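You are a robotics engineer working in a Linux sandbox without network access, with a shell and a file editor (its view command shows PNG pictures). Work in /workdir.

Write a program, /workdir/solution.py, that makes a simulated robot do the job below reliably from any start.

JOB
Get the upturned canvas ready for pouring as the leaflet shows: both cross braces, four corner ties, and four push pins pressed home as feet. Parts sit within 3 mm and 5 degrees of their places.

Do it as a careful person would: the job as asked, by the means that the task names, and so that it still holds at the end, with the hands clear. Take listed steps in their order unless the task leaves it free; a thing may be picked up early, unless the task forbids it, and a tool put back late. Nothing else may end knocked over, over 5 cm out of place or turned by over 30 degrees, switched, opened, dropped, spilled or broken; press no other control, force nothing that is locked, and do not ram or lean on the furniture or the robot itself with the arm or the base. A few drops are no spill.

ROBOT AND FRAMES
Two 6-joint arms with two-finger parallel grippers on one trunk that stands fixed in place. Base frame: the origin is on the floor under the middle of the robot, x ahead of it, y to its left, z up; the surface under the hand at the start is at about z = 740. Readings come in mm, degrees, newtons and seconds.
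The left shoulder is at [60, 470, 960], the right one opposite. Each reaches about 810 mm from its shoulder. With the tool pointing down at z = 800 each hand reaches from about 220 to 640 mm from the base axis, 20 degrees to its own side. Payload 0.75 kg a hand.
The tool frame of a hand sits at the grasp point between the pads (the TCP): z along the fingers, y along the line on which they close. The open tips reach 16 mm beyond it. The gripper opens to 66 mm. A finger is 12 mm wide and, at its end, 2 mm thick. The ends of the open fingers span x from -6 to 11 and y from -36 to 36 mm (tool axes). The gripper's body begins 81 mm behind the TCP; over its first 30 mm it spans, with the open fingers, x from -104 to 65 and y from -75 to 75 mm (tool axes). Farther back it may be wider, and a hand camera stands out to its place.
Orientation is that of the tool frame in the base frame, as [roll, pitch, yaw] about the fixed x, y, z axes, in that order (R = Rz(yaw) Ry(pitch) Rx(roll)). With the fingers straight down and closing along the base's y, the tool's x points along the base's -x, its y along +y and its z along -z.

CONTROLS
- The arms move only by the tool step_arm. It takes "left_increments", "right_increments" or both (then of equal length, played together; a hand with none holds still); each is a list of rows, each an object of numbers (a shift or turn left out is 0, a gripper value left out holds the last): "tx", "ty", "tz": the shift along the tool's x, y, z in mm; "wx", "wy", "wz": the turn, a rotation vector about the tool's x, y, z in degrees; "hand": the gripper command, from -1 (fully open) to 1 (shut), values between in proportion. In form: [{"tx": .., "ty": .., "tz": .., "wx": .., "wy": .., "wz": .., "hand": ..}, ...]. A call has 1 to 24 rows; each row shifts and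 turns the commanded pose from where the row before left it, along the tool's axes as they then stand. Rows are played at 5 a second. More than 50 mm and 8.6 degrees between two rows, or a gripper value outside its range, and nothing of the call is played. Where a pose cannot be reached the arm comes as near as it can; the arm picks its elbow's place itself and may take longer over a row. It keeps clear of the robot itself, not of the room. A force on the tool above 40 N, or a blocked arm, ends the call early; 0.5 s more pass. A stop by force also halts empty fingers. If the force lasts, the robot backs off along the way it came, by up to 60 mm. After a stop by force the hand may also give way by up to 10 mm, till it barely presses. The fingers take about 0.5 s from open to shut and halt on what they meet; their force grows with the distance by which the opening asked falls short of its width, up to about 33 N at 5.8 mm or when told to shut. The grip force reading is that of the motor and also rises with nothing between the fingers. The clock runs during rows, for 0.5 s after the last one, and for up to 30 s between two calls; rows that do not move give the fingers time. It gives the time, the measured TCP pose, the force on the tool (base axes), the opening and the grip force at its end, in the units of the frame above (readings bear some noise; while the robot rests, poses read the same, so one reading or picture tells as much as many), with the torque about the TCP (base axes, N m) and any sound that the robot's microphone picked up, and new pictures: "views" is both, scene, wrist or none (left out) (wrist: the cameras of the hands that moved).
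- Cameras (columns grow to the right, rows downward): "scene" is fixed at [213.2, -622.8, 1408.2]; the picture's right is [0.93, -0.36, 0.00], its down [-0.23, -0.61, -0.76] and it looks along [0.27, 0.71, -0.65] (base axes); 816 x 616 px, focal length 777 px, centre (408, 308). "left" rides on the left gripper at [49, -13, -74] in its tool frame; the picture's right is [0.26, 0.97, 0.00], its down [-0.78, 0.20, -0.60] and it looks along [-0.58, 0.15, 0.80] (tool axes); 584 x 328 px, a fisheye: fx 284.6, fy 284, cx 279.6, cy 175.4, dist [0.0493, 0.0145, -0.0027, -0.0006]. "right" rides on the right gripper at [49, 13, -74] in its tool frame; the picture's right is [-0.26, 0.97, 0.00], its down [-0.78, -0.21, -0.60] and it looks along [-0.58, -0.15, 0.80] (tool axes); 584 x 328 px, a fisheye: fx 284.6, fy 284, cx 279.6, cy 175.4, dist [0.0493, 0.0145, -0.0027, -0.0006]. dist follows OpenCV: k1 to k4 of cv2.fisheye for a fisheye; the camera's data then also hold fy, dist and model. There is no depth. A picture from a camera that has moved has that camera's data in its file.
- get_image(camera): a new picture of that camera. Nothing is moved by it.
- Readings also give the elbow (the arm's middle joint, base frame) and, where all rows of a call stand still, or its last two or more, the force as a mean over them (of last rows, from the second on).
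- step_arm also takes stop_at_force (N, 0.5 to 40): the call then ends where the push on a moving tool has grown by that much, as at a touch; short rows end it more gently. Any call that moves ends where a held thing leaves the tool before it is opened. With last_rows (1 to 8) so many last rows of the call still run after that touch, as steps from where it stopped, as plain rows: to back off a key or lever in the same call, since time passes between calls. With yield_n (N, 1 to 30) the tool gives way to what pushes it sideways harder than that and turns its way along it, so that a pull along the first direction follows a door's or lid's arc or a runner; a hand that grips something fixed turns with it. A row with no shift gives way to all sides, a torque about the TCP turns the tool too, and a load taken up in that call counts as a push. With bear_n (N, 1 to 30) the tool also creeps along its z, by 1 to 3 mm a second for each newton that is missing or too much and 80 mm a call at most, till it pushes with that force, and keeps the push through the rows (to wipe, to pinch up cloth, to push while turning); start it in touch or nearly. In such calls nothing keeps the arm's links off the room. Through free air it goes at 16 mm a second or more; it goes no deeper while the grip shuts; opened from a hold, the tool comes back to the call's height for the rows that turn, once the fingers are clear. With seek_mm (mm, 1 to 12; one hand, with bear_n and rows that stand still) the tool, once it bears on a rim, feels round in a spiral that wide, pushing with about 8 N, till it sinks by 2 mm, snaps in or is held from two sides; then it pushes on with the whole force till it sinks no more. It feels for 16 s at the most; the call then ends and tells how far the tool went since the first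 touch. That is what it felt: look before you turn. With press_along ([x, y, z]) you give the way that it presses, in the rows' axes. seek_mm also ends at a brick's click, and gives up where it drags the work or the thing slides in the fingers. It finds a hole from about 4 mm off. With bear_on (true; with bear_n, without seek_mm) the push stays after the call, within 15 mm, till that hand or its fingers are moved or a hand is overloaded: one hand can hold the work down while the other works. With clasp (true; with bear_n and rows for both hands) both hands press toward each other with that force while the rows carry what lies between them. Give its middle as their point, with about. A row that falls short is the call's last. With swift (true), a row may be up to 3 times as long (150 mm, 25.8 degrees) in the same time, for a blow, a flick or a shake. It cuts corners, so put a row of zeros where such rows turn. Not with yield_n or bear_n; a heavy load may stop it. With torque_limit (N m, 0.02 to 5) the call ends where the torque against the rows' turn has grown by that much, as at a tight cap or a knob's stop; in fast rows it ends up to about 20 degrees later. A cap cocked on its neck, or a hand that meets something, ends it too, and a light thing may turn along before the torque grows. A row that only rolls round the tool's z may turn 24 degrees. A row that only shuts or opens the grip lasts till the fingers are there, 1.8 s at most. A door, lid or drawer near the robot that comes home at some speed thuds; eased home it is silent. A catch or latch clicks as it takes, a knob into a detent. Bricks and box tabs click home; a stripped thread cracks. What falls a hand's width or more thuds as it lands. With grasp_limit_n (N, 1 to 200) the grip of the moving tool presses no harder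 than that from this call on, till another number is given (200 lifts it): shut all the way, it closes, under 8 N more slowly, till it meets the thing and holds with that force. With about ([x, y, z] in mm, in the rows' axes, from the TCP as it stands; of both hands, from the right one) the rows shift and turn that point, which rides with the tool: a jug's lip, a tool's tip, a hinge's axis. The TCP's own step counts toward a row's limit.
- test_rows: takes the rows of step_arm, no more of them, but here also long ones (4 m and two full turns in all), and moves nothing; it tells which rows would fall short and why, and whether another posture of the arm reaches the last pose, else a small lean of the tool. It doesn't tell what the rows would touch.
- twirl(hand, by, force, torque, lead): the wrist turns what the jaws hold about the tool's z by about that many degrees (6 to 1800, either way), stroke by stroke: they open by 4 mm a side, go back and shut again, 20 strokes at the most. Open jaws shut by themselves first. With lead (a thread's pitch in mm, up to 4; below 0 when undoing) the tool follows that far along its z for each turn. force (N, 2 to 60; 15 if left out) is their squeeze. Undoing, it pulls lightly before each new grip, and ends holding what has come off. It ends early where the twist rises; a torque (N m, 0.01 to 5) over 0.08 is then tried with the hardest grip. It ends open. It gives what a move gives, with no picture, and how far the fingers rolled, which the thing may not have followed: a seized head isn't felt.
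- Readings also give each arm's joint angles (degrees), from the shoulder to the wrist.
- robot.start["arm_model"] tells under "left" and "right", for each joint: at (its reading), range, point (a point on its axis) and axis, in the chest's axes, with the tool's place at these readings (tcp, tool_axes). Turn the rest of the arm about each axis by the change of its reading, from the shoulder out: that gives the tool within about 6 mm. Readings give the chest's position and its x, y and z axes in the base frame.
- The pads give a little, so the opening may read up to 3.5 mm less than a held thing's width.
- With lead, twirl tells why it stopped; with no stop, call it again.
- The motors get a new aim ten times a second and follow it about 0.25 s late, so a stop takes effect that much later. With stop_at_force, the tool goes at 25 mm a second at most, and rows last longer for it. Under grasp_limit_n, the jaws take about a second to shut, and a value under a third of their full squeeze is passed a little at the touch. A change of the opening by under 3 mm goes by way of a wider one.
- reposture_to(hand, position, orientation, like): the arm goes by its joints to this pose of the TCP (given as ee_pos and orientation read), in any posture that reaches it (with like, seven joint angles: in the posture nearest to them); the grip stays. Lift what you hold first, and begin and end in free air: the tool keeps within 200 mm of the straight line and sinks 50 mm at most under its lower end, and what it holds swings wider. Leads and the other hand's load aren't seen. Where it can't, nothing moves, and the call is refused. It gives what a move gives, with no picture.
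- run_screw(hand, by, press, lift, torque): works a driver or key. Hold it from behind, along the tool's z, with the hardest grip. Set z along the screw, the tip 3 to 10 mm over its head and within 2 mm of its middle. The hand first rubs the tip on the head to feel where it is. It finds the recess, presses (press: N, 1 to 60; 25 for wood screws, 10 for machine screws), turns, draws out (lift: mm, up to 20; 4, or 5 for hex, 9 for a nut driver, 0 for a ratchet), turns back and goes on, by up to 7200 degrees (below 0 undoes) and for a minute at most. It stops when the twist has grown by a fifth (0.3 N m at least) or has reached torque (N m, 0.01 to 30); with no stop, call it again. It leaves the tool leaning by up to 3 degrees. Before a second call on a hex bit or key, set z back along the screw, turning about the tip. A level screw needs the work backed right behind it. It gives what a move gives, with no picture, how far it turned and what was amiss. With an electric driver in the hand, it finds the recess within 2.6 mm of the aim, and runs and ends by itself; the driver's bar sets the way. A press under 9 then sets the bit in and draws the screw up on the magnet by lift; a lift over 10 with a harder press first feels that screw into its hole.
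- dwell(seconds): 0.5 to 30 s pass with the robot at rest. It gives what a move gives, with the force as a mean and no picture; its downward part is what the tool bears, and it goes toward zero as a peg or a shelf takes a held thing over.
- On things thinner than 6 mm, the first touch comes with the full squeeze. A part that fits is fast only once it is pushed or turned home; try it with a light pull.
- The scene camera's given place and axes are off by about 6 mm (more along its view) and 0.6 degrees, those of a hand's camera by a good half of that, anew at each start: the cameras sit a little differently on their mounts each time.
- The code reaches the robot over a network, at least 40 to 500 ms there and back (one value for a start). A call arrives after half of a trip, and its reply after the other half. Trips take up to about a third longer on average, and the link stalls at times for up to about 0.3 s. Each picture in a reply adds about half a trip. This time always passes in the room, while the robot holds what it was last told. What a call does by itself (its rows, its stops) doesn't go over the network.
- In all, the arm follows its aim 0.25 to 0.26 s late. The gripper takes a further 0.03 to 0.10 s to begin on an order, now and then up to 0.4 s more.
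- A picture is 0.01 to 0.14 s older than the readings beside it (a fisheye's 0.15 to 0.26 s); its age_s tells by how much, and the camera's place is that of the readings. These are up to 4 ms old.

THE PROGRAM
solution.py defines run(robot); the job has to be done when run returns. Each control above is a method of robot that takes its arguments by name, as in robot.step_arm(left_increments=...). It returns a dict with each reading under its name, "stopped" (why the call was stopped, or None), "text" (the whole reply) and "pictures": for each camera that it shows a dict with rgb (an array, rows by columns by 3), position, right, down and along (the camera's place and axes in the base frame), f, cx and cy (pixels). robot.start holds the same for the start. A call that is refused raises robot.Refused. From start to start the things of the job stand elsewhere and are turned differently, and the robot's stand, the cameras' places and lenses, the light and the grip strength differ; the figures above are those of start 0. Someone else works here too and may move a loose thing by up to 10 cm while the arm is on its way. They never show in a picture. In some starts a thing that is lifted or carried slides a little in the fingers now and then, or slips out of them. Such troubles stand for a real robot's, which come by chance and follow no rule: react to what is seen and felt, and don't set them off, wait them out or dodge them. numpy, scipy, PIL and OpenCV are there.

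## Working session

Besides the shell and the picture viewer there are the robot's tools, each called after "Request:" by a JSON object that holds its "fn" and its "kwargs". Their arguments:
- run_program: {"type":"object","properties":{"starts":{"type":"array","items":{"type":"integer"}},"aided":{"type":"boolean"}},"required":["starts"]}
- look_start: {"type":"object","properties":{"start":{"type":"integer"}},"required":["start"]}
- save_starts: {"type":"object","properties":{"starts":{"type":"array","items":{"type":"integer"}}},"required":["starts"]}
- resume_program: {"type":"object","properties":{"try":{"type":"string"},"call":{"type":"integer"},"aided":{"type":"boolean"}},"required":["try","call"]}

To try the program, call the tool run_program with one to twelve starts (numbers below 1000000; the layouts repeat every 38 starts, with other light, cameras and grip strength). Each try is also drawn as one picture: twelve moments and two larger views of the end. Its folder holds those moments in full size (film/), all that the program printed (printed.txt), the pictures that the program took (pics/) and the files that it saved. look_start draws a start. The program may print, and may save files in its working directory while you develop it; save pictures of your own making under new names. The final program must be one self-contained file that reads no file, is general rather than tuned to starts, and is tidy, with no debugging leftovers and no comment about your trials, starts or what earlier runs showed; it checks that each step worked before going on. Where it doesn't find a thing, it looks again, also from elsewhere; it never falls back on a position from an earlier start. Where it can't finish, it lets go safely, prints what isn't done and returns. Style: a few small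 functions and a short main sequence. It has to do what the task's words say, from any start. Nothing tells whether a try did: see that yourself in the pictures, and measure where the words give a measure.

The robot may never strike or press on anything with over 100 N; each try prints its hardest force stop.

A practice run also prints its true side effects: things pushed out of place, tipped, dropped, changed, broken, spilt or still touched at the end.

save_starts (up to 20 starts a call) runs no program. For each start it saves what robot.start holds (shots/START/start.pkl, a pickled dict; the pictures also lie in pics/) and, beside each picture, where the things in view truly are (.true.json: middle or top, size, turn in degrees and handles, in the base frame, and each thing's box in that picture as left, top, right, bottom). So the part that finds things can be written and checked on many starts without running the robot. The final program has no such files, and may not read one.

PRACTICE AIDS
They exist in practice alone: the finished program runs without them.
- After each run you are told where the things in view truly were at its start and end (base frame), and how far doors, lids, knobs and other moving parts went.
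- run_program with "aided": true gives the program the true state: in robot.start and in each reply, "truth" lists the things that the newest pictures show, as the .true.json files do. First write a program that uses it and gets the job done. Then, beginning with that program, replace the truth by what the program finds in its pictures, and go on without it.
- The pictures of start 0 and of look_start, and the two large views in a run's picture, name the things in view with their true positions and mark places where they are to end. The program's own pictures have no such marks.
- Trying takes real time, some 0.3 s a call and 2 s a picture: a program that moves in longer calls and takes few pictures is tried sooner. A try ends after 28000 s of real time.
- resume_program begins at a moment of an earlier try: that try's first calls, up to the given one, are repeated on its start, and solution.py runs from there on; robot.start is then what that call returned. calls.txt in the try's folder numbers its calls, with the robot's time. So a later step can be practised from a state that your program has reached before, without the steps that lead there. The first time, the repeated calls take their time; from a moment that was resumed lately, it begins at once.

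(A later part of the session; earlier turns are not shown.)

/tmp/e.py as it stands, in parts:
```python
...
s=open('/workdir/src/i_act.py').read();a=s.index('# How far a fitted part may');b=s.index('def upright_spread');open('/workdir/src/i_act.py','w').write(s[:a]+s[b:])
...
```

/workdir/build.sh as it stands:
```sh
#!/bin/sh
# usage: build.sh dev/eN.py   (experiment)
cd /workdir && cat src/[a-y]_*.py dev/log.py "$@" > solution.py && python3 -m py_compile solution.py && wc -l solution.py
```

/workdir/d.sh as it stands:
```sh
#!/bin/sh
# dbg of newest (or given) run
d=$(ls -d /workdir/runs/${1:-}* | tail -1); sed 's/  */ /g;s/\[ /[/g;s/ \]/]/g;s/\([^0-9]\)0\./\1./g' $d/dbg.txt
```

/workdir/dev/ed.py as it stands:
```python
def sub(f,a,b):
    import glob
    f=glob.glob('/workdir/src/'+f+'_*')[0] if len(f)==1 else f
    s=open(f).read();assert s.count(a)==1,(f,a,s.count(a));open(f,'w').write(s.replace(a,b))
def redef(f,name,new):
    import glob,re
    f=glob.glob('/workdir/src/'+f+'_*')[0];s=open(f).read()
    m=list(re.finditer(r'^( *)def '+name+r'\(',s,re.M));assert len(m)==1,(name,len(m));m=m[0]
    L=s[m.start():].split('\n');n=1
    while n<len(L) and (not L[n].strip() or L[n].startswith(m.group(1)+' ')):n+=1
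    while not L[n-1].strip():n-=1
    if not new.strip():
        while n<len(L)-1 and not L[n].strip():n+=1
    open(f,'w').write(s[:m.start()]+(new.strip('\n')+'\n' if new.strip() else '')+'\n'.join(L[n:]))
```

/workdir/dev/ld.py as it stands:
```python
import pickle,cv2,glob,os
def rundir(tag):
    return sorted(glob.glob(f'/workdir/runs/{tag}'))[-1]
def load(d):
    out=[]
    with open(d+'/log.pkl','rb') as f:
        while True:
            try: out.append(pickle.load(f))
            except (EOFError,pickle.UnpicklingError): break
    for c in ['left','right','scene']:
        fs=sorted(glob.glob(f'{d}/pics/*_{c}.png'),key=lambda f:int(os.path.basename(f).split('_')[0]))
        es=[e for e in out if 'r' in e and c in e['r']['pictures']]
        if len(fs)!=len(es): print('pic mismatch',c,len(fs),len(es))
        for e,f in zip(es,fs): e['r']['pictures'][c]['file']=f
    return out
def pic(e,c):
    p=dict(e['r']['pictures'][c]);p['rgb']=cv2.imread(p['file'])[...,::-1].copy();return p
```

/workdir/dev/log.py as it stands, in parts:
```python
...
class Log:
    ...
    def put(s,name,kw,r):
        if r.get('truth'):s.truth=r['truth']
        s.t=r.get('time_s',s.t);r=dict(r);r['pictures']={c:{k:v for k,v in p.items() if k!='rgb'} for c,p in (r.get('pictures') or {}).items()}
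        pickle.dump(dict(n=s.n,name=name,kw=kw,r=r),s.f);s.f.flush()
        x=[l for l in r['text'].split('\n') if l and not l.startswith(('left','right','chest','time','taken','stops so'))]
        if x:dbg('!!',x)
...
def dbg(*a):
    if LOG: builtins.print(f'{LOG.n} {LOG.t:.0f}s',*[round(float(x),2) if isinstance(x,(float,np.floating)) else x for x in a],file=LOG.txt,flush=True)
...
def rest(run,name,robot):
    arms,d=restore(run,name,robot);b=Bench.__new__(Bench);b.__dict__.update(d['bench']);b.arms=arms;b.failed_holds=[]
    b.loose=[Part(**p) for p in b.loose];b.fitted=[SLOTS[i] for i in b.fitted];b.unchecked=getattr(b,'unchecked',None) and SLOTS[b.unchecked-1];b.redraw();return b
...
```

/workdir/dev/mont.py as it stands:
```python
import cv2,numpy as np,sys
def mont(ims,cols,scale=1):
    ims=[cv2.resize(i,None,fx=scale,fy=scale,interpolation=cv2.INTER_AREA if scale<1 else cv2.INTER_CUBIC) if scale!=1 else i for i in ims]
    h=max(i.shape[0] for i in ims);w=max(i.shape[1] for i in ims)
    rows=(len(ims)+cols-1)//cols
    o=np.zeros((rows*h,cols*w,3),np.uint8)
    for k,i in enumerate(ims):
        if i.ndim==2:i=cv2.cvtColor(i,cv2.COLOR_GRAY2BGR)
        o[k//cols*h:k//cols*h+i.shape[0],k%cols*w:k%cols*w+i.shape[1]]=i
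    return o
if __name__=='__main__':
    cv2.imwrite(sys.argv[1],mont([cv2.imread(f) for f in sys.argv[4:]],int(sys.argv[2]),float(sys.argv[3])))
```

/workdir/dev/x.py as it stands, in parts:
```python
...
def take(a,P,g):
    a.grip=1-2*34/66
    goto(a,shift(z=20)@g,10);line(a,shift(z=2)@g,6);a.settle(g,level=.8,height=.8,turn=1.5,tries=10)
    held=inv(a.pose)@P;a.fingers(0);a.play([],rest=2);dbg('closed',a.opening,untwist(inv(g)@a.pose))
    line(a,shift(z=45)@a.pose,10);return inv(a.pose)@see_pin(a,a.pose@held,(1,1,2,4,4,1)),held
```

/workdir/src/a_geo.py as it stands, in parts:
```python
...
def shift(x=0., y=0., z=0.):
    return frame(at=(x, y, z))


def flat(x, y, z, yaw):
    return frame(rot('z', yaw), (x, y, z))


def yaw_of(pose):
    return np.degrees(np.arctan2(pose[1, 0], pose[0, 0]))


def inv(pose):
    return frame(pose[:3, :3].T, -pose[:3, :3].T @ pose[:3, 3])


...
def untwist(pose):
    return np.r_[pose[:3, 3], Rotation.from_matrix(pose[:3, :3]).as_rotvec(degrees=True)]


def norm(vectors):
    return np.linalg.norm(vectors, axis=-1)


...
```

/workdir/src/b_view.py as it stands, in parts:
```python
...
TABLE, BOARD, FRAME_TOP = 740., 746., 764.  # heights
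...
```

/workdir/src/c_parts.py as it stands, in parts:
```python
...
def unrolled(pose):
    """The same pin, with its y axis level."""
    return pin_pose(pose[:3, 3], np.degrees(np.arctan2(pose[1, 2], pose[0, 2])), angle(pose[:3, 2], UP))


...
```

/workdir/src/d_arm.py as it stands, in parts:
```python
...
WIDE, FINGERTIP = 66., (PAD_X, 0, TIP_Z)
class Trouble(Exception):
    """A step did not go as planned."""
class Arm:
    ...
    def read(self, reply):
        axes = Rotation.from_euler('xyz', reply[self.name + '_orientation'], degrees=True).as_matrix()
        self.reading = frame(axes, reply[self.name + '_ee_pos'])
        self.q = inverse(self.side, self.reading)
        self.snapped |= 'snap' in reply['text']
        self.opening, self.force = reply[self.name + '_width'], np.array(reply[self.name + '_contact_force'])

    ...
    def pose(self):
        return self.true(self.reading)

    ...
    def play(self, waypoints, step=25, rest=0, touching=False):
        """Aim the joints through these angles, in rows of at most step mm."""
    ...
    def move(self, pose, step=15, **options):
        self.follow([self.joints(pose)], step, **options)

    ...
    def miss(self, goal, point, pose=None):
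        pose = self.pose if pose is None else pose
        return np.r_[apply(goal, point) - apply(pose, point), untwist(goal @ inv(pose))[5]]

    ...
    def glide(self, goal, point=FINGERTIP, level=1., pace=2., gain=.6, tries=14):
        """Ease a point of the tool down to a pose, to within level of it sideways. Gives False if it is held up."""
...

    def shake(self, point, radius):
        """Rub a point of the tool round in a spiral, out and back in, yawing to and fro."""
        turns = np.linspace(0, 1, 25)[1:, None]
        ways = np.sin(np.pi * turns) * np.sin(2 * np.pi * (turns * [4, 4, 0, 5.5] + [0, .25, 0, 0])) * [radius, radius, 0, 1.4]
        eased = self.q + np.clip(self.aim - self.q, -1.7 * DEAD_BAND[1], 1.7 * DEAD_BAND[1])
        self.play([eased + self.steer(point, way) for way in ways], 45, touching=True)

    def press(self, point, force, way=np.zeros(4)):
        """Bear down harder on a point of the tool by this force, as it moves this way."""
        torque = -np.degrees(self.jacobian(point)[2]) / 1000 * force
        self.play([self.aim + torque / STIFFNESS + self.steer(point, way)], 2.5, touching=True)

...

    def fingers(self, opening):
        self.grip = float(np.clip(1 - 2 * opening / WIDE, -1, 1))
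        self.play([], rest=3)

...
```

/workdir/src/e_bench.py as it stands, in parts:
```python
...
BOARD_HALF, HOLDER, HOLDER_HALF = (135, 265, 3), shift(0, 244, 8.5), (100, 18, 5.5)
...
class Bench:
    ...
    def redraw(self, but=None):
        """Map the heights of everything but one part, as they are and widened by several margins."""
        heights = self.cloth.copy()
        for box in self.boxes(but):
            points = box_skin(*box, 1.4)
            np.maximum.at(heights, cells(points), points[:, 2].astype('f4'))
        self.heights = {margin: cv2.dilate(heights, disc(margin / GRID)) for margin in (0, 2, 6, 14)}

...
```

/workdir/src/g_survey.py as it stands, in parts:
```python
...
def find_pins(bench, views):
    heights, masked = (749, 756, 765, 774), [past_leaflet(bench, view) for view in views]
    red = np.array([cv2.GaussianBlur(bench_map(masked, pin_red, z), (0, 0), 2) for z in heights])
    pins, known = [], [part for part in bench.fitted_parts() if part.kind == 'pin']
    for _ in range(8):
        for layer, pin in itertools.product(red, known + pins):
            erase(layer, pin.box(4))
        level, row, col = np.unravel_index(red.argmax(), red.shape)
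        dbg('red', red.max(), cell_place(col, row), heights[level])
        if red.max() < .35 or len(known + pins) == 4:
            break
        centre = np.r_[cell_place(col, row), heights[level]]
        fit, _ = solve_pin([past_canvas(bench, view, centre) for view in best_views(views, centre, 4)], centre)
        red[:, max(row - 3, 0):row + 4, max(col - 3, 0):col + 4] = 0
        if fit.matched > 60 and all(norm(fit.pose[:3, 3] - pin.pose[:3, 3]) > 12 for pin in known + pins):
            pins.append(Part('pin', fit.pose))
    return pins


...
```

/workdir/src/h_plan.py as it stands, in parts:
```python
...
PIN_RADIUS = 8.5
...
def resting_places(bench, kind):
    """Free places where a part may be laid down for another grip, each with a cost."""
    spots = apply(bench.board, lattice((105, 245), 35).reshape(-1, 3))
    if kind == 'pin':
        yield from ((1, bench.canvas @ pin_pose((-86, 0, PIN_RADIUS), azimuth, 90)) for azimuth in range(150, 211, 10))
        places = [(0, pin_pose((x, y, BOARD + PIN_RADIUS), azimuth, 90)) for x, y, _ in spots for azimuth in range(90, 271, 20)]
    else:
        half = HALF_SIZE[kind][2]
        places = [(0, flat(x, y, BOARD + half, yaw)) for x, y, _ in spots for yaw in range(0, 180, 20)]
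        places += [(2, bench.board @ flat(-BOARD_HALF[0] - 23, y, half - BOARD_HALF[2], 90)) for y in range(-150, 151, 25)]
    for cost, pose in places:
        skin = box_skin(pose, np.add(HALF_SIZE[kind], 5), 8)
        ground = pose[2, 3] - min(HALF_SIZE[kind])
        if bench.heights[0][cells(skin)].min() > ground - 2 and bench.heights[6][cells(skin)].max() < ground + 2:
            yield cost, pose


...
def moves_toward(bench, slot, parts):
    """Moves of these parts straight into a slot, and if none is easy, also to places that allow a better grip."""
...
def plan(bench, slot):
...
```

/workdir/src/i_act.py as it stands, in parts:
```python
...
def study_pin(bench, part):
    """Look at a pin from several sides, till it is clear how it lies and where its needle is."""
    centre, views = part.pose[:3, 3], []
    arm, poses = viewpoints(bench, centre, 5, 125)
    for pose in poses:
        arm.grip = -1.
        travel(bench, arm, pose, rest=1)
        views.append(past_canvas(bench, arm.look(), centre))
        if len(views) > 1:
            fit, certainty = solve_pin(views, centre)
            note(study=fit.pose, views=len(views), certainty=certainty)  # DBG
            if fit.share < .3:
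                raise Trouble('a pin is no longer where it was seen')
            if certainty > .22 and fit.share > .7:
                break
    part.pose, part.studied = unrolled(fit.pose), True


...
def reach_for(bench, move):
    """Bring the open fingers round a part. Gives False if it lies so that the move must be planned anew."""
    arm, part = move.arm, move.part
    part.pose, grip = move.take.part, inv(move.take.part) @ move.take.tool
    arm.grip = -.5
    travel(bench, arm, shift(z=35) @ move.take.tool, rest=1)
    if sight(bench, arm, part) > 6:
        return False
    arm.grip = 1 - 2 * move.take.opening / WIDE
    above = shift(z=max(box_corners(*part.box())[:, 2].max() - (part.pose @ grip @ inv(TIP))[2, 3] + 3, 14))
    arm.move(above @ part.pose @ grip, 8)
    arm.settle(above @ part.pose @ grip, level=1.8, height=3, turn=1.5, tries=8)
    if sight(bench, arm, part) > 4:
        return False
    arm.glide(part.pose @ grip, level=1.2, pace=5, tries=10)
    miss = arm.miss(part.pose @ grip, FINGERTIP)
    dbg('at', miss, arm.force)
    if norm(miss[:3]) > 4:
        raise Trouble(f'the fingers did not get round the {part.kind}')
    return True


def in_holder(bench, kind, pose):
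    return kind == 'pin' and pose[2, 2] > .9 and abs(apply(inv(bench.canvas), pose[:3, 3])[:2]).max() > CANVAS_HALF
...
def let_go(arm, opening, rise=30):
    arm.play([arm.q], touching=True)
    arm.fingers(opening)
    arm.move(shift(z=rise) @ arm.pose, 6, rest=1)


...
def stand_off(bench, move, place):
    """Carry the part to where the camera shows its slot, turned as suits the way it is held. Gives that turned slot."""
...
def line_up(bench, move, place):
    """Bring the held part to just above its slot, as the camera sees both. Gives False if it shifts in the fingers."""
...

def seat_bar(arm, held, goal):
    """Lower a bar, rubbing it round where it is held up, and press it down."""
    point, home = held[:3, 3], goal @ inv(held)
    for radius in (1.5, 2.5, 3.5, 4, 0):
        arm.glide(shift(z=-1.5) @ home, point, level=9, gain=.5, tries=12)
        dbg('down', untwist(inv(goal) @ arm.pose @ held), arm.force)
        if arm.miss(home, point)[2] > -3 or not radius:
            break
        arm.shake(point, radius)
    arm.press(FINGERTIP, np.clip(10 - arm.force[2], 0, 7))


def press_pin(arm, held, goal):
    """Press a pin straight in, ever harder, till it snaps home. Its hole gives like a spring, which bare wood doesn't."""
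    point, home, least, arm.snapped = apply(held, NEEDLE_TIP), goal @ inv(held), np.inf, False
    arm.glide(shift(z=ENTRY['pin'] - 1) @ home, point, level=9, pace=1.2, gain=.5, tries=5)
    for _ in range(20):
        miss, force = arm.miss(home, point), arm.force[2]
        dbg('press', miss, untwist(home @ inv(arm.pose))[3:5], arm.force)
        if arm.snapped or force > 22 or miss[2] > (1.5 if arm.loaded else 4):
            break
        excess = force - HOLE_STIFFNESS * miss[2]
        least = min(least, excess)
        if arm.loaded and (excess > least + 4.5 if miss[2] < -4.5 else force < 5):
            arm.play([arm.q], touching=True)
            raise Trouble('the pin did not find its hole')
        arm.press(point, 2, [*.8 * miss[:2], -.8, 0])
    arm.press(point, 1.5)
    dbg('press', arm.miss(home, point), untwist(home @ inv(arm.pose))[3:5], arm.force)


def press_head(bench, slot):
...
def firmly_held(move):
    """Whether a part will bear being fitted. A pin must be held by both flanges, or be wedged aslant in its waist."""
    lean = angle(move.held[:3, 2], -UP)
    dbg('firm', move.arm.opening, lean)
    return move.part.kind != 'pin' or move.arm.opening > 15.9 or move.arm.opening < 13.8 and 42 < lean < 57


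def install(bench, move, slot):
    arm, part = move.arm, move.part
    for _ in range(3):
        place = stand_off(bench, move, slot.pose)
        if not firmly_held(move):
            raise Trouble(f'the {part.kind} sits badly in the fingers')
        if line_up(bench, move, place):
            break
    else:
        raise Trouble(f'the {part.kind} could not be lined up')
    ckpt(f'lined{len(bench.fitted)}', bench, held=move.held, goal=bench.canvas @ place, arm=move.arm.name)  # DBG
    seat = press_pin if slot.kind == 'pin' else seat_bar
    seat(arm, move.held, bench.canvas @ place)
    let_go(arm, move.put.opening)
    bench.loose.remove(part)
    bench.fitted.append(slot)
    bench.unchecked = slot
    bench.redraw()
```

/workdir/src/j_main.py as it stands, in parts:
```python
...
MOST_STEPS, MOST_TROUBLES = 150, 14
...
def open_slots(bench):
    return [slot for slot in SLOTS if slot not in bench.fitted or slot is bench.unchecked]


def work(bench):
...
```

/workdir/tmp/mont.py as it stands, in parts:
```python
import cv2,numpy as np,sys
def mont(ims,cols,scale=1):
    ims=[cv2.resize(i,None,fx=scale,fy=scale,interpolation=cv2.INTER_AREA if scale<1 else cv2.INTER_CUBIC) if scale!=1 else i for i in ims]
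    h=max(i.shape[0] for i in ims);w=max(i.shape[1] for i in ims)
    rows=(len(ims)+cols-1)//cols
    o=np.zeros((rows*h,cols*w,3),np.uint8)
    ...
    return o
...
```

```bash
cd /workdir/dev && python3 - <<'E'
from ed import *
sub('d','''    def fingers(self, opening):''','''    def ease(self):
        """Stop pushing: aim at where the arm is."""
        self.play([self.q], touching=True)

    def fingers(self, opening):''')
sub('i','''    arm.play([arm.q], touching=True)
    arm.fingers(opening)''','''    arm.ease()
    arm.fingers(opening)''')
sub('i','''            arm.play([arm.q], touching=True)
            raise''','''            arm.ease()
            raise''')
sub('i','''        raise Trouble(f'the fingers did not get round the {part.kind}')
    return True''','''        raise Trouble(f'the fingers did not get round the {part.kind}')
    if arm.force[2] > 5:
        arm.move(shift(z=1 + max(miss[2], 0)) @ arm.pose, 4)
        dbg('eased', arm.miss(part.pose @ grip, FINGERTIP), arm.force)
    return True''')
sub('i','''    part.pose, part.studied = unrolled(fit.pose), True''','''    part.pose, part.studied = shift(z=max(0, TABLE + PIN_RADIUS - fit.pose[2, 3])) @ unrolled(fit.pose), True''')
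sub('g','''        if fit.matched > 60 and all(norm(fit.pose[:3, 3] - pin.pose[:3, 3]) > 12 for pin in known + pins):''',
'''        apart = all(norm(fit.pose[:3, 3] - pin.pose[:3, 3]) > (25 if pin in known else 12) for pin in known + pins)
        if fit.matched > 60 and apart:''')
sub('h','''        places += [(2, bench.board @ flat(-BOARD_HALF[0] - 23, y, half - BOARD_HALF[2], 90)) for y in range(-150, 151, 25)]''',
'''        places += [(cost, bench.board @ flat(-BOARD_HALF[0] - gap, y, half - BOARD_HALF[2], 90))
                   for cost, gap in ((2, 27), (5, 33)) for y in range(-150, 151, 25)]
    if kind == 'tie':
        yield from ((8, bench.canvas @ flat(0, 0, half, yaw)) for yaw in (-55, -45, -35, 35, 45, 55))''')
E
cat e30.py; cat > t9.py <<'E'
from lib import *
import sys,time
for a in sys.argv[1:]:
    run,ck=a.split(':');b=rest(run,ck,None);slot=open_slots(b)[0]
    for p in b.loose:
        if p.kind=='pin' and p.studied:p.pose[2,3]=max(p.pose[2,3],748.5)
    t=time.time();m=plan(b,slot);print(a,m.arm.name,m.final,round(m.cost,1),m.part.pose[:3,3],m.put.part[:3,3],yaw_of(m.put.part),m.take.cost,m.put.cost,time.time()-t)
    M=moves_toward(b,slot,[p for p in b.loose if p.kind==slot.kind]);seen=set()
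    for m in sorted(M,key=lambda m:m.cost):
        k=tuple(m.put.part[:3,3].round())
        if k not in seen and len(seen)<8:seen.add(k);print('   ',round(m.cost,1),m.put.part[:3,3],round(yaw_of(m.put.part)))
E
python3 t9.py 031_start26:2_200 031_start49:2_164 031_start25:6_380
```

```text
def show(tag,arm):
    arm.photo()
    print(tag,LOG.t,arm.pose[:3,3].round(1),arm.force,arm.opening,[(*map(int,t['centre']),t['tilt']) for t in LOG.truth if ('pin' in t['name'] and t['centre'][2]>760) or 'board' in t['name']])
def run(robot):
    robot=Log(robot)
    bench=rest('025_start12','6_308',robot)
    move=plan(bench,open_slots(bench)[0]);arm=move.arm
    reach_for(bench,move)
    arm.fingers(0)
    pin=move.part.pose;home=arm.pose;point=apply(inv(home),pin[:3,3])
    show('shut',arm);waited=0
    for k in range(40):
        miss=arm.miss(home,point)
        if miss[2]<-14:break
        if arm.force[2]>-7:arm.press(point,-2,[*.8*miss[:2],0,0]);print(' ',arm.force[2],arm.pose[2,3].round(1),end='')
        else:arm.read(robot.dwell(seconds=30));show('dwell',arm);waited+=1
        if waited>11:break
    show('end',arm)
031_start26:2_200 right False 16.7 [ 585.58 -223.77  749.84] [316.  -92.  744.5] 90.0 1.039667939213364 1.0 1.3304126262664795
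    16.2 [316.  -92.  744.5] 90
    16.5 [316.  -67.  744.5] 90
    16.8 [ 316.  -117.   744.5] 90
    17.2 [316.  -42.  744.5] 90
    17.5 [457.39 -45.38 768.5 ] -55
    18.2 [316.  -17.  744.5] 90
    18.4 [316.    8.  744.5] -90
    18.6 [ 316.  -142.   744.5] 90
031_start49:2_164 right False 9.4 [ 312.69 -170.99  749.67] [276.  -96.  744.5] 90.0 0.47457166819370467 0.0 2.096524238586426
    9.4 [276.  -96.  744.5] 90
    9.4 [276.  -71.  744.5] 90
    9.4 [276.  -46.  744.5] 90
    9.4 [276.   29.  744.5] -90
    9.4 [276.   54.  744.5] -90
    9.4 [276.  -21.  744.5] 90
    9.4 [276.    4.  744.5] 90
    9.5 [276.   79.  744.5] -90
031_start25:6_380 left False 44.2 [635.94  58.29 748.5 ] [449.47 132.69 754.5 ] -170.0 32.65768407817389 4.0 10.022168159484863
    4.8 [578.79  48.65 778.7 ] 105
```

```bash
cd /workdir && cat > dev/e31.py <<'E'
_places=resting_places
def run(robot):
    global resting_places,MOST_STEPS
    robot=Log(robot)
    if robot.start['time_s']<500:
        bench=rest('031_start26','2_200',robot);MOST_STEPS=4
        resting_places=lambda b,k:[(c,p) for c,p in _places(b,k) if c==8]
    else:
        bench=rest('031_start25','6_380',robot);MOST_STEPS=5
        for p in bench.loose:p.pose[2,3]=max(p.pose[2,3],748.5)
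    work(bench)
E
./build.sh dev/e31.py
```

```text
1756 solution.py
```

Request:
{"fn": "resume_program", "kwargs": {"try": "031_start26", "call": 200, "aided": true}}

```text
start 26: the program ran to its end; ended at 585 s after 108 calls; force stops 0; side effects: none; picture: runs/032_start26/film.png
truly, at the start (base frame, mm): upturned canvas middle [485.0, -48.0, 759.0], turned -90.0 degrees; cross brace middle [485.0, 98.0, 751.0], turned 180.0 degrees; cross brace middle [485.0, 146.0, 751.0], turned 180.0 degrees; corner tie middle [381.0, -229.0, 750.0], turned -102.0 degrees; corner tie middle [451.0, -261.0, 750.0], turned 95.0 degrees; corner tie middle [511.0, -246.0, 750.0], turned -89.0 degrees; corner tie middle [583.0, -228.0, 750.0], turned 103.0 degrees; red push pin middle [407.0, 196.0, 767.0], turned 90.0 degrees; red push pin middle [333.0, 190.0, 749.0], turned 49.0 degrees; red push pin middle [579.0, 333.0, 749.0], turned 82.0 degrees; red push pin middle [337.0, 108.0, 749.0], turned -63.0 degrees; yellow t-shirt middle [462.0, 330.0, 763.0], its own corners (two of the hem, then the upper outer ends) [[371.0, 339.0, 742.0], [420.0, 261.0, 755.0], [487.0, 229.0, 751.0], [460.0, 437.0, 741.0]], the middle of its top edge [553.0, 266.0, 754.0], 24% lying open; prep board middle [485.0, -48.0, 748.0], turned -90.0 degrees
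truly, at the end (base frame, mm): upturned canvas middle [455.0, -50.0, 759.0], turned -90.0 degrees; cross brace middle [455.0, -50.0, 760.0], turned 90.0 degrees; cross brace middle [455.0, -50.0, 760.0], turned 180.0 degrees; corner tie middle [381.0, -229.0, 750.0], turned -102.0 degrees; corner tie middle [451.0, -261.0, 750.0], turned 95.0 degrees; corner tie middle [511.0, -246.0, 750.0], turned -89.0 degrees; corner tie middle [526.0, 14.0, 777.0], turned 135.0 degrees; red push pin middle [407.0, 196.0, 767.0], turned 90.0 degrees; red push pin middle [333.0, 190.0, 749.0], turned 49.0 degrees; red push pin middle [579.0, 333.0, 749.0], turned 82.0 degrees; red push pin middle [337.0, 108.0, 749.0], turned -63.0 degrees; prep board middle [485.0, -48.0, 748.0], turned -90.0 degrees; leaflet middle [737.0, -21.0, 873.0], turned -90.0 degrees; teal paint jar middle [400.0, -650.0, 772.0], turned -100.0 degrees; purple t-shirt middle [449.0, -447.0, 761.0], its own corners (two of the hem, then the upper outer ends) [[406.0, -455.0, 745.0], [392.0, -428.0, 742.0], [435.0, -492.0, 741.0], [392.0, -374.0, 741.0]], the middle of its top edge [488.0, -458.0, 746.0], 27% lying open; yellow t-shirt middle [462.0, 330.0, 763.0], its own corners (two of the hem, then the upper outer ends) [[371.0, 339.0, 742.0], [420.0, 261.0, 755.0], [487.0, 229.0, 751.0], [460.0, 437.0, 741.0]], the middle of its top edge [553.0, 266.0, 754.0], 24% lying open
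```

Request:
{"fn": "resume_program", "kwargs": {"try": "031_start25", "call": 380, "aided": true}}

```text
start 25: the program ran to its end; ended at 828 s after 108 calls; force stops 0; side effects: none; picture: runs/033_start25/film.png
truly, at the start (base frame, mm): upturned canvas middle [485.0, -48.0, 759.0], turned -90.0 degrees; cross brace middle [485.0, 98.0, 751.0], turned -180.0 degrees; cross brace middle [485.0, 146.0, 751.0], turned -180.0 degrees; corner tie middle [407.0, -246.0, 750.0], turned -87.0 degrees; corner tie middle [361.0, -259.0, 750.0], turned 86.0 degrees; corner tie middle [511.0, -246.0, 750.0], turned -89.0 degrees; corner tie middle [596.0, -244.0, 750.0], turned 89.0 degrees; red push pin middle [359.0, 163.0, 755.0], turned 9.0 degrees; red push pin middle [338.0, -55.0, 749.0], turned 6.0 degrees; red push pin middle [636.0, 50.0, 749.0], turned 7.0 degrees; red push pin middle [362.0, 211.0, 755.0], turned -103.0 degrees; prep board middle [485.0, -48.0, 748.0], turned -90.0 degrees; yellow t-shirt middle [462.0, 330.0, 763.0], its own corners (two of the hem, then the upper outer ends) [[371.0, 339.0, 742.0], [420.0, 261.0, 755.0], [487.0, 230.0, 751.0], [460.0, 437.0, 741.0]], the middle of its top edge [553.0, 266.0, 754.0], 24% lying open; purple t-shirt middle [450.0, -447.0, 761.0], its own corners (two of the hem, then the upper outer ends) [[407.0, -455.0, 745.0], [392.0, -428.0, 742.0], [436.0, -492.0, 741.0], [392.0, -373.0, 741.0]], the middle of its top edge [488.0, -458.0, 746.0], 27% lying open
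truly, at the end (base frame, mm): upturned canvas middle [486.0, -48.0, 759.0], turned -90.0 degrees; cross brace middle [486.0, -48.0, 760.0], turned 90.0 degrees; cross brace middle [486.0, -48.0, 760.0], turned 180.0 degrees; corner tie middle [421.0, 19.0, 769.0], turned -135.0 degrees; corner tie middle [552.0, -114.0, 769.0], turned -135.0 degrees; corner tie middle [552.0, 18.0, 769.0], turned -45.0 degrees; corner tie middle [420.0, -113.0, 769.0], turned -45.0 degrees; red push pin middle [359.0, 163.0, 755.0], turned 9.0 degrees; red push pin middle [338.0, -55.0, 749.0], turned 6.0 degrees; red push pin middle [579.0, 44.0, 775.0], turned 128.0 degrees; red push pin middle [362.0, 211.0, 755.0], turned -103.0 degrees; prep board middle [485.0, -48.0, 748.0], turned -90.0 degrees; leaflet middle [744.0, -76.0, 873.0], turned -90.0 degrees; teal paint jar middle [400.0, -650.0, 772.0], turned -100.0 degrees; purple t-shirt middle [450.0, -447.0, 761.0], its own corners (two of the hem, then the upper outer ends) [[407.0, -455.0, 745.0], [392.0, -428.0, 742.0], [436.0, -492.0, 741.0], [392.0, -373.0, 741.0]], the middle of its top edge [488.0, -458.0, 746.0], 27% lying open; yellow t-shirt middle [462.0, 330.0, 763.0], its own corners (two of the hem, then the upper outer ends) [[371.0, 339.0, 742.0], [420.0, 261.0, 755.0], [487.0, 230.0, 751.0], [460.0, 437.0, 741.0]], the middle of its top edge [553.0, 266.0, 754.0], 24% lying open
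```

```bash
cd /workdir; ./d.sh 032_start26 | grep -v cross | cut -c1-200; echo; ./d.sh 033_start25 | grep -v -E 'cross|press' | cut -c1-200 | head -40
```

```text
202 394s calshot 565 .97 [457.56 -45.66 764.92 -.1 -.01 .18]
224 437s board .71 [484. -42.] .0
224 437s leaflet .62 [647. -18. 740.]
224 437s bar tie .93 .77 [586.81 -224.03 748.86] [-. -.01] 102
224 437s bar tie .89 .91 [453.17 -257.62 750.93] [-. .] 96
224 437s bar tie .88 .94 [383.67 -226.21 750.14] [-.02 -.01] 78
224 437s bar tie .88 .88 [513.18 -242.3 750.36] [-.02 .] 93
224 437s red .97 [580. 336.] 749
224 437s pin [573.96 337.27 749.11] [.99 -.15 .03] [.88 .88] 118 [1.32 1.45]
224 437s red .95 [408. 200.] 774
224 437s pin [407.73 200.34 770.22] [. .01 1.] [.97 .9] 250 [1.46 1.36]
224 437s red .94 [560. 312.] 774
224 437s pin [560.1 316.36 773.31] [-.73 -.33 .6] [.59 .59] 70 [.88 .88]
224 437s red .93 [552. 314.] 774
224 437s pin [556.02 315.29 771.99] [.99 .01 -.1] [.54 .23] 104 [.81 .41]
224 437s red .92 [562. 320.] 765
224 437s pin [573.44 336.23 750.19] [-.92 .34 -.21] [.81 .82] 119 [1.32 1.22]
224 437s red .92 [338. 112.] 749
224 437s pin [334.53 110.03 747.79] [-.91 -.42 -.03] [.98 .94] 205 [1.8 1.41]
224 437s red .9 [326. 200.] 749
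224 437s pin [330.42 196.38 747.47] [-.76 .64 -.03] [.97 .92] 232 [1.89 1.38]
224 437s red .9 [570. 318.] 765
224 437s PLAN tie right False 19.08 [586.81 -224.03 748.86] [457.56 -45.66 768.5] 23.88 24.0
227 460s sight tie 160 1.0 [-.22 -.96 1.33 -3.34 .76 -.01]
232 465s sight tie 160 1.0 [-.21 -.19 -.14 .47 -1.14 .19]
236 470s at [.94 .35 .69 -.12] [-2.4 -.6 1.1]
237 472s shut 18.9 20.0
239 474s held 18.9 104 .9 [.12 -.02 .24 -.36 1.16 -.24]
241 477s held 18.9 94 .75 [-.3 -.06 -.17 -.75 -1.16 .17]
248 486s PLAN tie left True 1.94 [457.54 -45.32 768.5] [523.35 20.55 768.5] 24.0 24.0
251 496s sight tie 135 .84 [-.16 -1.19 .12 1.18 .33 .37]
256 501s sight tie 139 .87 [-.14 -.26 .44 .17 .04 -.03]
263 508s at [.33 -.25 -.13 -.04] [-1. -.2 .1]
264 510s shut 18.9 20.0
266 512s held 18.9 105 .76 [-.13 .04 .01 -.24 .04 .]
266 512s firm 18.9 24.17
266 512s stand [30. 60.] 20.62 7.59
268 514s held 18.9 121 .98 [-.03 -.02 -.04 -.02 -.02 -.02]
268 514s canvas 208 .95 [.91 -.24 -.21 -.16 .08 .01]
268 514s firm 18.9 24.15
268 514s lined [-29.69 -61.78 -35.01 -.39] [.33 -.45]
274 520s held 18.9 111 .94 [.02 .07 -.04 .47 -.06 -.]
274 520s canvas 104 .96 [.25 .47 .01 -. -. .07]
274 520s lined [.42 -.37 .32 .1] [-.64 .39]
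284 529s down [1.44 -.06 4.67 .66 -.22 -.06] [-2. 3. 7.5]
289 538s down [2.29 .17 3.85 .65 -.02 -.05] [-.7 .7 6.5]
292 545s down [1.43 1.28 3.62 .63 .28 .16] [-1.5 2.2 8.9]
295 553s down [1.31 1.59 3.57 .07 .35 .1] [-1.3 2.1 9.9]
298 560s down [2.19 1.14 3.08 -.01 .24 .16] [1.1 -.6 9.]
302 566s viewpoints left 3.93
304 572s canvas 328 .95 [-1.41 -.08 .46 .16 -.02 -.14]
308 585s canvas 163 .94 [.42 .35 -.4 .03 -.09 .05]
308 585s CHECK tie 267 .83 [4.04 1.53 7.49 .05 -.03 .09] TRUE [5. -2. 8.5] t0
308 585s TROUBLE the tie is not in its place

380 630s PLAN pin left False 44.25 [635.94 58.29 748.5] [449.47 132.69 754.5] 39.01 .0
382 641s sight pin 91 .97 [.62 -.4 .5 -1.45 1.23 -.04]
388 646s sight pin 86 .91 [.17 1.39 -.44 -.41 1.76 .09]
391 650s at [.05 .54 -.59 .29] [-.5 .5 1.3]
392 652s shut .0 29
395 657s TROUBLE the fingers missed the pin
400 668s calshot 367 .9 [486.76 -42.99 763.65 .01 .15 .29]
422 708s board .68 [486. -42.] .5
422 708s leaflet .57 [652.24 -68.55 740.]
422 708s red .94 [630. 42.] 749
422 708s pin [631.85 46.27 747.66] [.3 .95 -.06] [.87 .86] 274 [1.84 1.38]
422 708s red .91 [336. -40.] 749
422 708s pin [337.33 -47.18 747.76] [-.15 .99 -.03] [.99 .95] 206 [1.66 1.43]
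422 708s red .91 [358. 164.] 756
422 708s pin [356.86 170.21 753.38] [-.16 .99 -.01] [.98 .94] 209 [2.54 1.41]
422 708s red .91 [370. 212.] 749
422 708s pin [364.28 212.85 753.96] [.98 -.19 .01] [.95 .93] 249 [1.83 1.4]
422 708s red .77 [618. 60.] 774
422 708s PLAN pin left False 40.54 [631.85 46.27 747.66] [449.47 132.69 754.5] 39.13 .0
422 708s viewpoints left 50.24
427 740s pin [632.77 46.19 746.66] [.27 .96 -.04] [.98 .93] 186 [1.98 1.4]
427 740s PLAN pin left False 40.54 [632.77 46.19 748.5] [449.47 132.69 754.5] 42.04 .0
429 758s sight pin 74 .99 [1.37 1.27 -.02 .23 -.02 .01]
433 761s sight pin 70 .85 [.5 -.26 1.3 -.01 -1.35 -.01]
437 764s at [-.59 .02 -.65 -.11] [-5.1 4.3 1.8]
438 766s shut 28.0 29
440 768s held 28.0 91 .97 [-.59 -.23 .13 -.05 -.41 .]
442 773s held 28.0 89 .95 [-.8 .4 -.08 .1 .31 .]
449 781s PLAN pin left True 1.65 [450.05 132.78 754.5] [578.3 49.47 778.5] 40.0 50.0
451 787s sight pin 54 .98 [-.43 -2.44 2.4 -.05 .5 -.01]
454 790s sight pin 88 1.0 [-.44 -1.37 .9 .01 -1.23 -.]
460 795s at [-.8 -.04 -.87 -.04] [-.2 1.2 .9]
461 796s shut 11.3 18
463 798s held 11.4 57 .71 [-.33 -.06 -.85 -.18 -.71 -.]
463 798s firm 11.4 51.53
463 798s stand [. .] 13.51 13.51
465 804s held 11.3 57 .73 [.08 -.03 .29 -.24 .59 -.]
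465 804s canvas 191 .84 [.81 -1.44 .9 -.15 .02 .16]
465 804s firm 11.3 50.94
465 804s lined [2.13 -.15 -31.91 .02] [.6 .19]
```

```bash
cd /workdir/dev && python3 ov.py 032_start26 256,266,268,274,304,308 3 80,0,484,300 1.3; python3 - <<'E'
from lib import *
for b in load(rundir('032_start26')):
    if 274<=b['n']<=299:
        if 'glide' in b: print(b['n'],b['glide'],b['force'],b['lead'])
E
```

```text
274 [ 0.42 -0.37  0.32  0.1 ] [-3.9  3.6  1.1] [ 0.04  0.79 -0.08 -0.16 -0.16 -0.41]
274 [  0.41  -0.41 -14.18   0.1 ] [-3.9  3.6  1.1] [ 0.04  0.79 -0.08 -0.16 -0.16 -0.41]
275 [ -0.46   0.45 -13.61  -0.  ] [-2.9  2.4  1.8] [ 0.06  0.86 -0.01 -0.25 -0.07 -0.3 ]
276 [ -0.33   0.37 -11.9   -0.06] [-2.4  1.2  1.6] [ 0.04  0.92 -0.1  -0.14  0.08 -0.3 ]
277 [ -0.71   0.28 -10.09  -0.05] [-2.   2.   1.9] [ 0.01  0.88 -0.02 -0.11  0.12 -0.33]
278 [-1.36  0.95 -9.81 -0.05] [0.2 1.1 1. ] [ 0.01  1.02 -0.08 -0.18  0.45 -0.27]
279 [-0.19  0.71 -8.58 -0.11] [-4.5  4.2  2.7] [ 0.05  1.11 -0.08 -0.15  0.33 -0.15]
280 [-0.28  0.61 -8.18 -0.11] [-3.2  0.9  4. ] [ 0.04  1.26 -0.09 -0.06  0.28 -0.14]
281 [-0.67  0.96 -7.68 -0.06] [-0.9  2.   4.9] [-0.    1.34 -0.01  0.16  0.33 -0.27]
282 [-1.19  1.19 -6.87 -0.05] [-4.1  3.9  5.9] [ 0.04  1.24  0.42 -0.05  0.07 -0.12]
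283 [-1.29  1.23 -6.78  0.05] [0.2 0.4 5. ] [ 0.02  1.43  0.3   0.03  0.34 -0.26]
285 [-1.69  1.82 -6.58  0.05] [-1.1  0.9  5.7] [ 0.03  1.15  0.64  0.02  0.3  -0.26]
286 [-1.72  1.8  -6.48  0.01] [-1.8  2.   5.6] [ 0.07  1.28  0.64 -0.12  0.53 -0.15]
287 [-1.67  1.82 -6.35  0.  ] [-2.3  1.7  5. ] [ 0.07  1.21  1.14 -0.09  0.17 -0.16]
288 [-1.64  1.49 -5.35 -0.01] [-0.5  1.7  8.7] [-0.01  1.39  0.83  0.22  0.77 -0.36]
290 [-1.85  0.06 -5.32 -0.2 ] [ 2.  -0.9  8.1] [-0.04  1.37  0.93 -0.11  0.54 -0.05]
291 [-1.95  0.06 -5.32 -0.2 ] [ 0.7 -0.1  9.1] [-0.05  1.53  0.97 -0.34  0.56  0.14]
293 [-1.97 -0.21 -5.   -0.11] [-1.4  2.5  9.1] [-0.15  1.32  1.04 -0.22  0.49  0.  ]
294 [-1.97 -0.22 -5.1  -0.11] [-2.4  3.2 10.6] [-0.15  1.51  1.04 -0.51  0.5   0.18]
296 [-2.36  0.72 -4.68 -0.16] [-0.6  0.3  8.6] [-0.3   1.18  1.28 -0.02  0.58 -0.07]
297 [-2.36  0.72 -4.68 -0.16] [ 1.8 -2.   8.5] [-0.3   1.34  1.28 -0.22  0.75  0.09]
```

View /workdir/tmp/a.jpg

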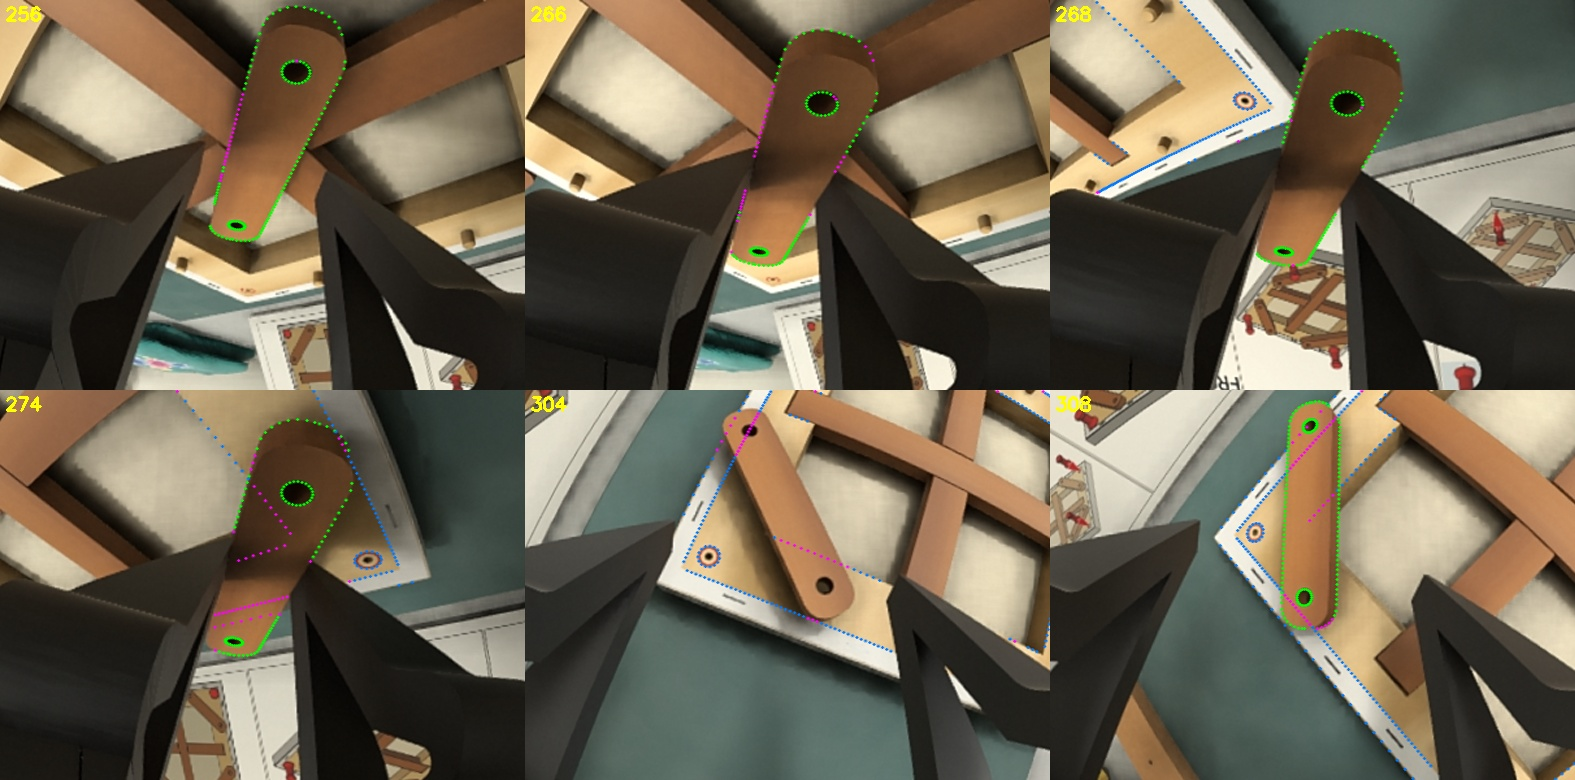

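```bash
cd /workdir && python3 - <<'E'
import glob,re,numpy as np,collections
C=collections.Counter();Z=collections.defaultdict(list)
for f in sorted(glob.glob('runs/02[2-5]_*/dbg.txt')+glob.glob('runs/03[12]_*/dbg.txt')):
    D=[]
    for l in open(f):
        m=re.match(r'(\d+) \S+ down \[(.*?)\] \[(.*?)\]',l)
        if m:D.append(np.r_[np.array(m[2].split(),float)[[0,1,2,4]],float(m[3].split()[2])])
        m=re.match(r'(\d+) \S+ CHECK (tie|lower brace|upper brace) .*?\[(.*?)\]',l)
        if m and D:
            e=np.array(m[3].split(),float);ok=e[2]<2.5;C[m[2],len(D),bool(ok)]+=1
            if ok:Z[m[2]].append(D[-1][2])
            if len(D)>1 or not ok:print(f.split('/')[1],m[1],m[2],'OK' if ok else f'BAD {e[:3]}',*[str(d.round(1)) for d in D])
            D=[]
print(sorted(C.items()))
for k,z in Z.items():print(k,np.percentile(z,[0,5,50,95,99,100]))
E
```

```text
022_start0 92 lower brace OK [-0.4 -0.3  6.5 -0.1  1. ] [ 0.  -0.4 -0.5 -0.1  1.3]
022_start0 133 upper brace OK [-1.4  0.4  7.6 -0.2  2.5] [ 0.9 -0.7 -2.6 -0.6  7.1]
022_start0 188 upper brace OK [ 0.4  0.5  7.5 -0.2  1.5] [-0.  -0.3 -1.3 -0.1  2.1]
022_start0 296 tie OK [0.6 0.4 3.8 0.3 1.1] [1.2 0.7 0.  0.1 2.6]
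022_start0 337 tie OK [0.1 0.1 5.6 0.2 1. ] [0.4 0.2 0.1 0.1 2.3]
022_start0 377 tie OK [-0.8 -0.2  4.5  0.7  1.2] [-0.6  0.1 -0.2  0.8  2.4]
022_start0 419 tie OK [-0.2 -0.1  2.9  1.6  0.8] [-0.1 -0.1 -0.1  1.6  4.4]
022_start1 225 lower brace OK [ 0.6 -0.9  6.5  0.1  0. ] [-0.6 -0.8 -1.1  0.3  2.5]
022_start1 272 upper brace OK [ 0.9  0.2  6.  -0.2  1.5] [ 1.2  0.3 -0.6 -0.1  0.9]
022_start1 322 upper brace BAD [ 1.61 -0.06  2.68] [-1.7 -1.9  7.4  0.6  1.9] [ 2.1  2.2  1.3 -0.2 12.6]
022_start1 369 upper brace BAD [ 2.23 -0.03  2.61] [-0.8 -1.1  7.   0.   2.3] [ 4.9  3.1  1.3 -0.9 16.3]
022_start1 507 upper brace OK [-0.1 -0.2  6.7  0.2  3.9] [ 3.3  0.3 -1.5 -0.5  3.7]
022_start1 640 tie BAD [-2.29 -0.63  8.05] [0.7 0.4 5.6 0.3 5.6] [11.9 -1.8  1.9 -2.2 15.1]
022_start1 713 tie OK [-1.  -0.2  2.7  0.5  1. ] [ 3.3  0.2  0.6 -0.5  4.2]
022_start1 747 tie OK [-0.2 -0.5  4.8  0.   1. ] [-0.1 -0.5  0.   0.1  0.4]
022_start1 790 tie OK [ 0.7  0.5  5.5 -0.5  1.5] [ 0.6  0.4 -0.3 -0.6  2.9]
022_start1 823 tie OK [ 0.4 -0.8  5.1  0.9  0.5] [ 0.9 -0.1 -0.1  0.8  2.4]
023_start2 253 upper brace BAD [-1.35 -0.36  5.52] [ 0.4 -2.1  6.3 -0.7  8.2] [ 0.1 -0.5  4.1 -0.7  8.3] [ 1.3 -1.9  4.  -1.   6.7] [ 1.7 -1.2  3.5 -0.9  7.2] [ 1.2 -1.2  2.8 -0.7  8.2]
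023_start3 238 upper brace OK [ 0.9 -1.5  4.1 -0.6 10.6] [ 1.  -1.8  4.3 -0.8  8.7] [ 1.  -2.   4.1 -0.8 12.5] [ 0.6 -0.6  3.7 -0.6 11. ] [ 0.8 -0.3  3.4 -0.6 10.6]
023_start6 237 lower brace BAD [ 3.58 -0.03  3.64] [-0.9  0.1 -0.7  0.9  4.3]
023_start6 524 lower brace BAD [-2.6   1.3  12.71] [ 1.2  1.6  8.8 -0.8  6.9] [ 1.   2.7  9.  -1.   7.5] [ 0.5  2.2  8.7 -1.1  9.6] [ 0.8  0.7  8.4 -1.2  8.6] [ 0.9  0.8  8.  -1.2 10.9]
023_start8 512 upper brace OK [1.1 1.3 6.4 0.  5.1] [ 0.8 -0.  -1.3  0.5  0.8]
024_start23 230 tie BAD [4.16 1.13 7.55] [ 0.5 -0.4  5.6 -0.2  6.3] [ 1.6  0.3  5.2 -0.4  6.8] [ 1.9  0.6  4.9 -0.1  6.5] [1.5 0.7 3.5 0.  8.5] [2.3 0.7 3.2 0.1 9.5]
025_start9 207 tie BAD [3.58 0.37 7.58] [0.8 0.3 2.9 0.4 9.3]
031_start20 152 upper brace BAD [ 6.47 -0.2   5.92] [ 1.4 -0.7  0.6  0.   8.5]
032_start26 308 tie BAD [4.04 1.53 7.49] [ 1.4 -0.1  4.7 -0.2  7.5] [ 2.3  0.2  3.8 -0.   6.5] [1.4 1.3 3.6 0.3 8.9] [1.3 1.6 3.6 0.4 9.9] [2.2 1.1 3.1 0.2 9. ]
[(('lower brace', 1, False), 1), (('lower brace', 1, True), 59), (('lower brace', 2, True), 2), (('lower brace', 5, False), 1), (('tie', 1, False), 1), (('tie', 1, True), 140), (('tie', 2, False), 1), (('tie', 2, True), 8), (('tie', 5, False), 2), (('upper brace', 1, False), 1), (('upper brace', 1, True), 51), (('upper brace', 2, False), 2), (('upper brace', 2, True), 5), (('upper brace', 5, False), 1), (('upper brace', 5, True), 1)]
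lower brace [-2.2   -1.31  -0.68   0.2    0.968  1.4  ]
upper brace [-2.56   -1.644  -0.61    0.334   2.7956  3.35  ]
tie [-2.26   -1.553  -0.75   -0.07    0.5371  0.81  ]
```

```bash
cd /workdir && python3 - <<'E'
import glob,re,numpy as np,collections
R=[]
for f in sorted(glob.glob('runs/02[3-5]_*/dbg.txt')+glob.glob('runs/03[12]_*/dbg.txt')):
    D=[]
    for l in open(f):
        m=re.match(r'(\d+) \S+ down \[(.*?)\] \[(.*?)\]',l)
        if m:D.append(np.r_[np.array(m[2].split(),float)[[0,1,2,4]],float(m[3].split()[2])])
        m=re.match(r'(\d+) \S+ CHECK (tie|lower brace|upper brace) .*?\[(.*?)\]',l)
        if m and D:
            e=np.array(m[3].split(),float);R.append((round(D[0][2]+D[0][4]/3,1),f.split('/')[1],m[1],m[2],e[2]<2.5,D[0]));D=[]
for r in sorted(R,key=lambda r:-r[0])[:20]:print(*r)
E
```

```text
11.1 023_start6 524 lower brace False [ 1.22  1.59  8.79 -0.85  6.9 ]
9.0 023_start2 253 upper brace False [ 0.38 -2.12  6.28 -0.72  8.2 ]
8.1 023_start8 512 upper brace True [1.11 1.31 6.39 0.02 5.1 ]
7.7 023_start3 238 upper brace True [ 0.87 -1.5   4.13 -0.65 10.6 ]
7.7 024_start23 230 tie False [ 0.47 -0.35  5.57 -0.16  6.3 ]
7.2 032_start26 308 tie False [ 1.44 -0.06  4.67 -0.22  7.5 ]
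6.0 025_start9 207 tie False [0.8  0.28 2.89 0.36 9.3 ]
4.0 031_start57 153 upper brace True [ 0.23 -0.89  2.36 -0.12  4.8 ]
3.9 025_start17 290 tie True [ 1.49 -0.3   0.81  0.97  9.2 ]
3.5 024_start6 193 upper brace True [ 0.77 -0.53 -0.49 -0.12 12.1 ]
3.4 031_start20 152 upper brace False [ 1.37 -0.73  0.55  0.03  8.5 ]
3.4 031_start49 112 lower brace True [ 1.11  0.75  1.4  -0.82  5.9 ]
3.3 031_start69 153 upper brace True [ 0.44 -0.82  0.24 -0.2   9.2 ]
3.1 024_start29 103 lower brace True [ 1.02  0.44 -0.37  0.93 10.3 ]
3.0 024_start34 496 upper brace True [ 0.61 -0.82 -0.31 -0.43 10.  ]
2.8 025_start17 236 tie True [ 0.98  0.49 -0.68  0.33 10.4 ]
2.8 031_start21 165 upper brace True [-0.59  0.31  0.18 -0.08  7.9 ]
2.7 025_start15 143 upper brace True [ 6.20e-01 -1.00e-02 -7.80e-01  6.10e-01  1.05e+01]
2.7 031_start50 100 lower brace True [-0.12 -0.08  0.05  0.23  8.  ]
2.6 024_start31 155 upper brace True [ 1.03 -0.07  0.01  0.62  7.8 ]
```

```bash
cd /workdir/dev && python3 - <<'E'
from ed import *
redef('i','seat_bar','''def seat_bar(arm, held, goal):
    """Lower a bar and press it down. Gives False if it is held up on the way."""
    point, home = held[:3, 3], goal @ inv(held)
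    arm.glide(shift(z=-1.5) @ home, point, level=9, gain=.5, tries=12)
    dbg('down', untwist(inv(goal) @ arm.pose @ held), arm.force)
    if arm.force[2] / 3 - arm.miss(home, point)[2] > 5:
        arm.ease()
        arm.move(shift(z=15) @ arm.pose, 5)
        return False
    arm.press(FINGERTIP, np.clip(10 - arm.force[2], 0, 7))
    return True
''')
sub('i','''    dbg('press', arm.miss(home, point), untwist(home @ inv(arm.pose))[3:5], arm.force)
''','''    dbg('press', arm.miss(home, point), untwist(home @ inv(arm.pose))[3:5], arm.force)
    return True
''')
redef('i','install','''def install(bench, move, slot):
    """Fit the held part. A bar that doesn't go in is tried again a little farther along, where the camera judges worst."""
    arm, part = move.arm, move.part
    seat, offsets = (press_pin, (0, 0, 0)) if part.kind == 'pin' else (seat_bar, (0, -2, 2, 0, -3.5, 3.5))
    for offset in offsets:
        place = stand_off(bench, move, slot.pose) @ shift(offset)
        if not firmly_held(move):
            raise Trouble(f'the {part.kind} sits badly in the fingers')
        if line_up(bench, move, place) and seat(arm, move.held, bench.canvas @ place):
            break
    else:
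        raise Trouble(f'the {part.kind} could not be lined up')
    let_go(arm, move.put.opening)
    bench.loose.remove(part)
    bench.fitted.append(slot)
    bench.unchecked = slot
    bench.redraw()
''')
import re
f='../src/d_arm.py';s=open(f).read();a=s.index('    def shake(');b=s.index('    def press(');open(f,'w').write(s[:a]+s[b:])
E
cd ..; tail -3 runs/032_start26/calls.txt | cut -c1-100; ls runs/032_start26 | grep ck_; cat > dev/e32.py <<'E'
def run(robot):
    global MOST_STEPS
    robot=Log(robot)
    bench=rest('032_start26','2_248',robot);MOST_STEPS=2
    work(bench)
E
./build.sh dev/e32.py
```

```text
306 583.4 s step_arm
307 584.6 s step_arm
308 584.7 s get_image
ck_2_200.pkl
ck_2_224.pkl
ck_2_248.pkl
ck_3_302.pkl
ck_lined2.pkl
1744 solution.py
```

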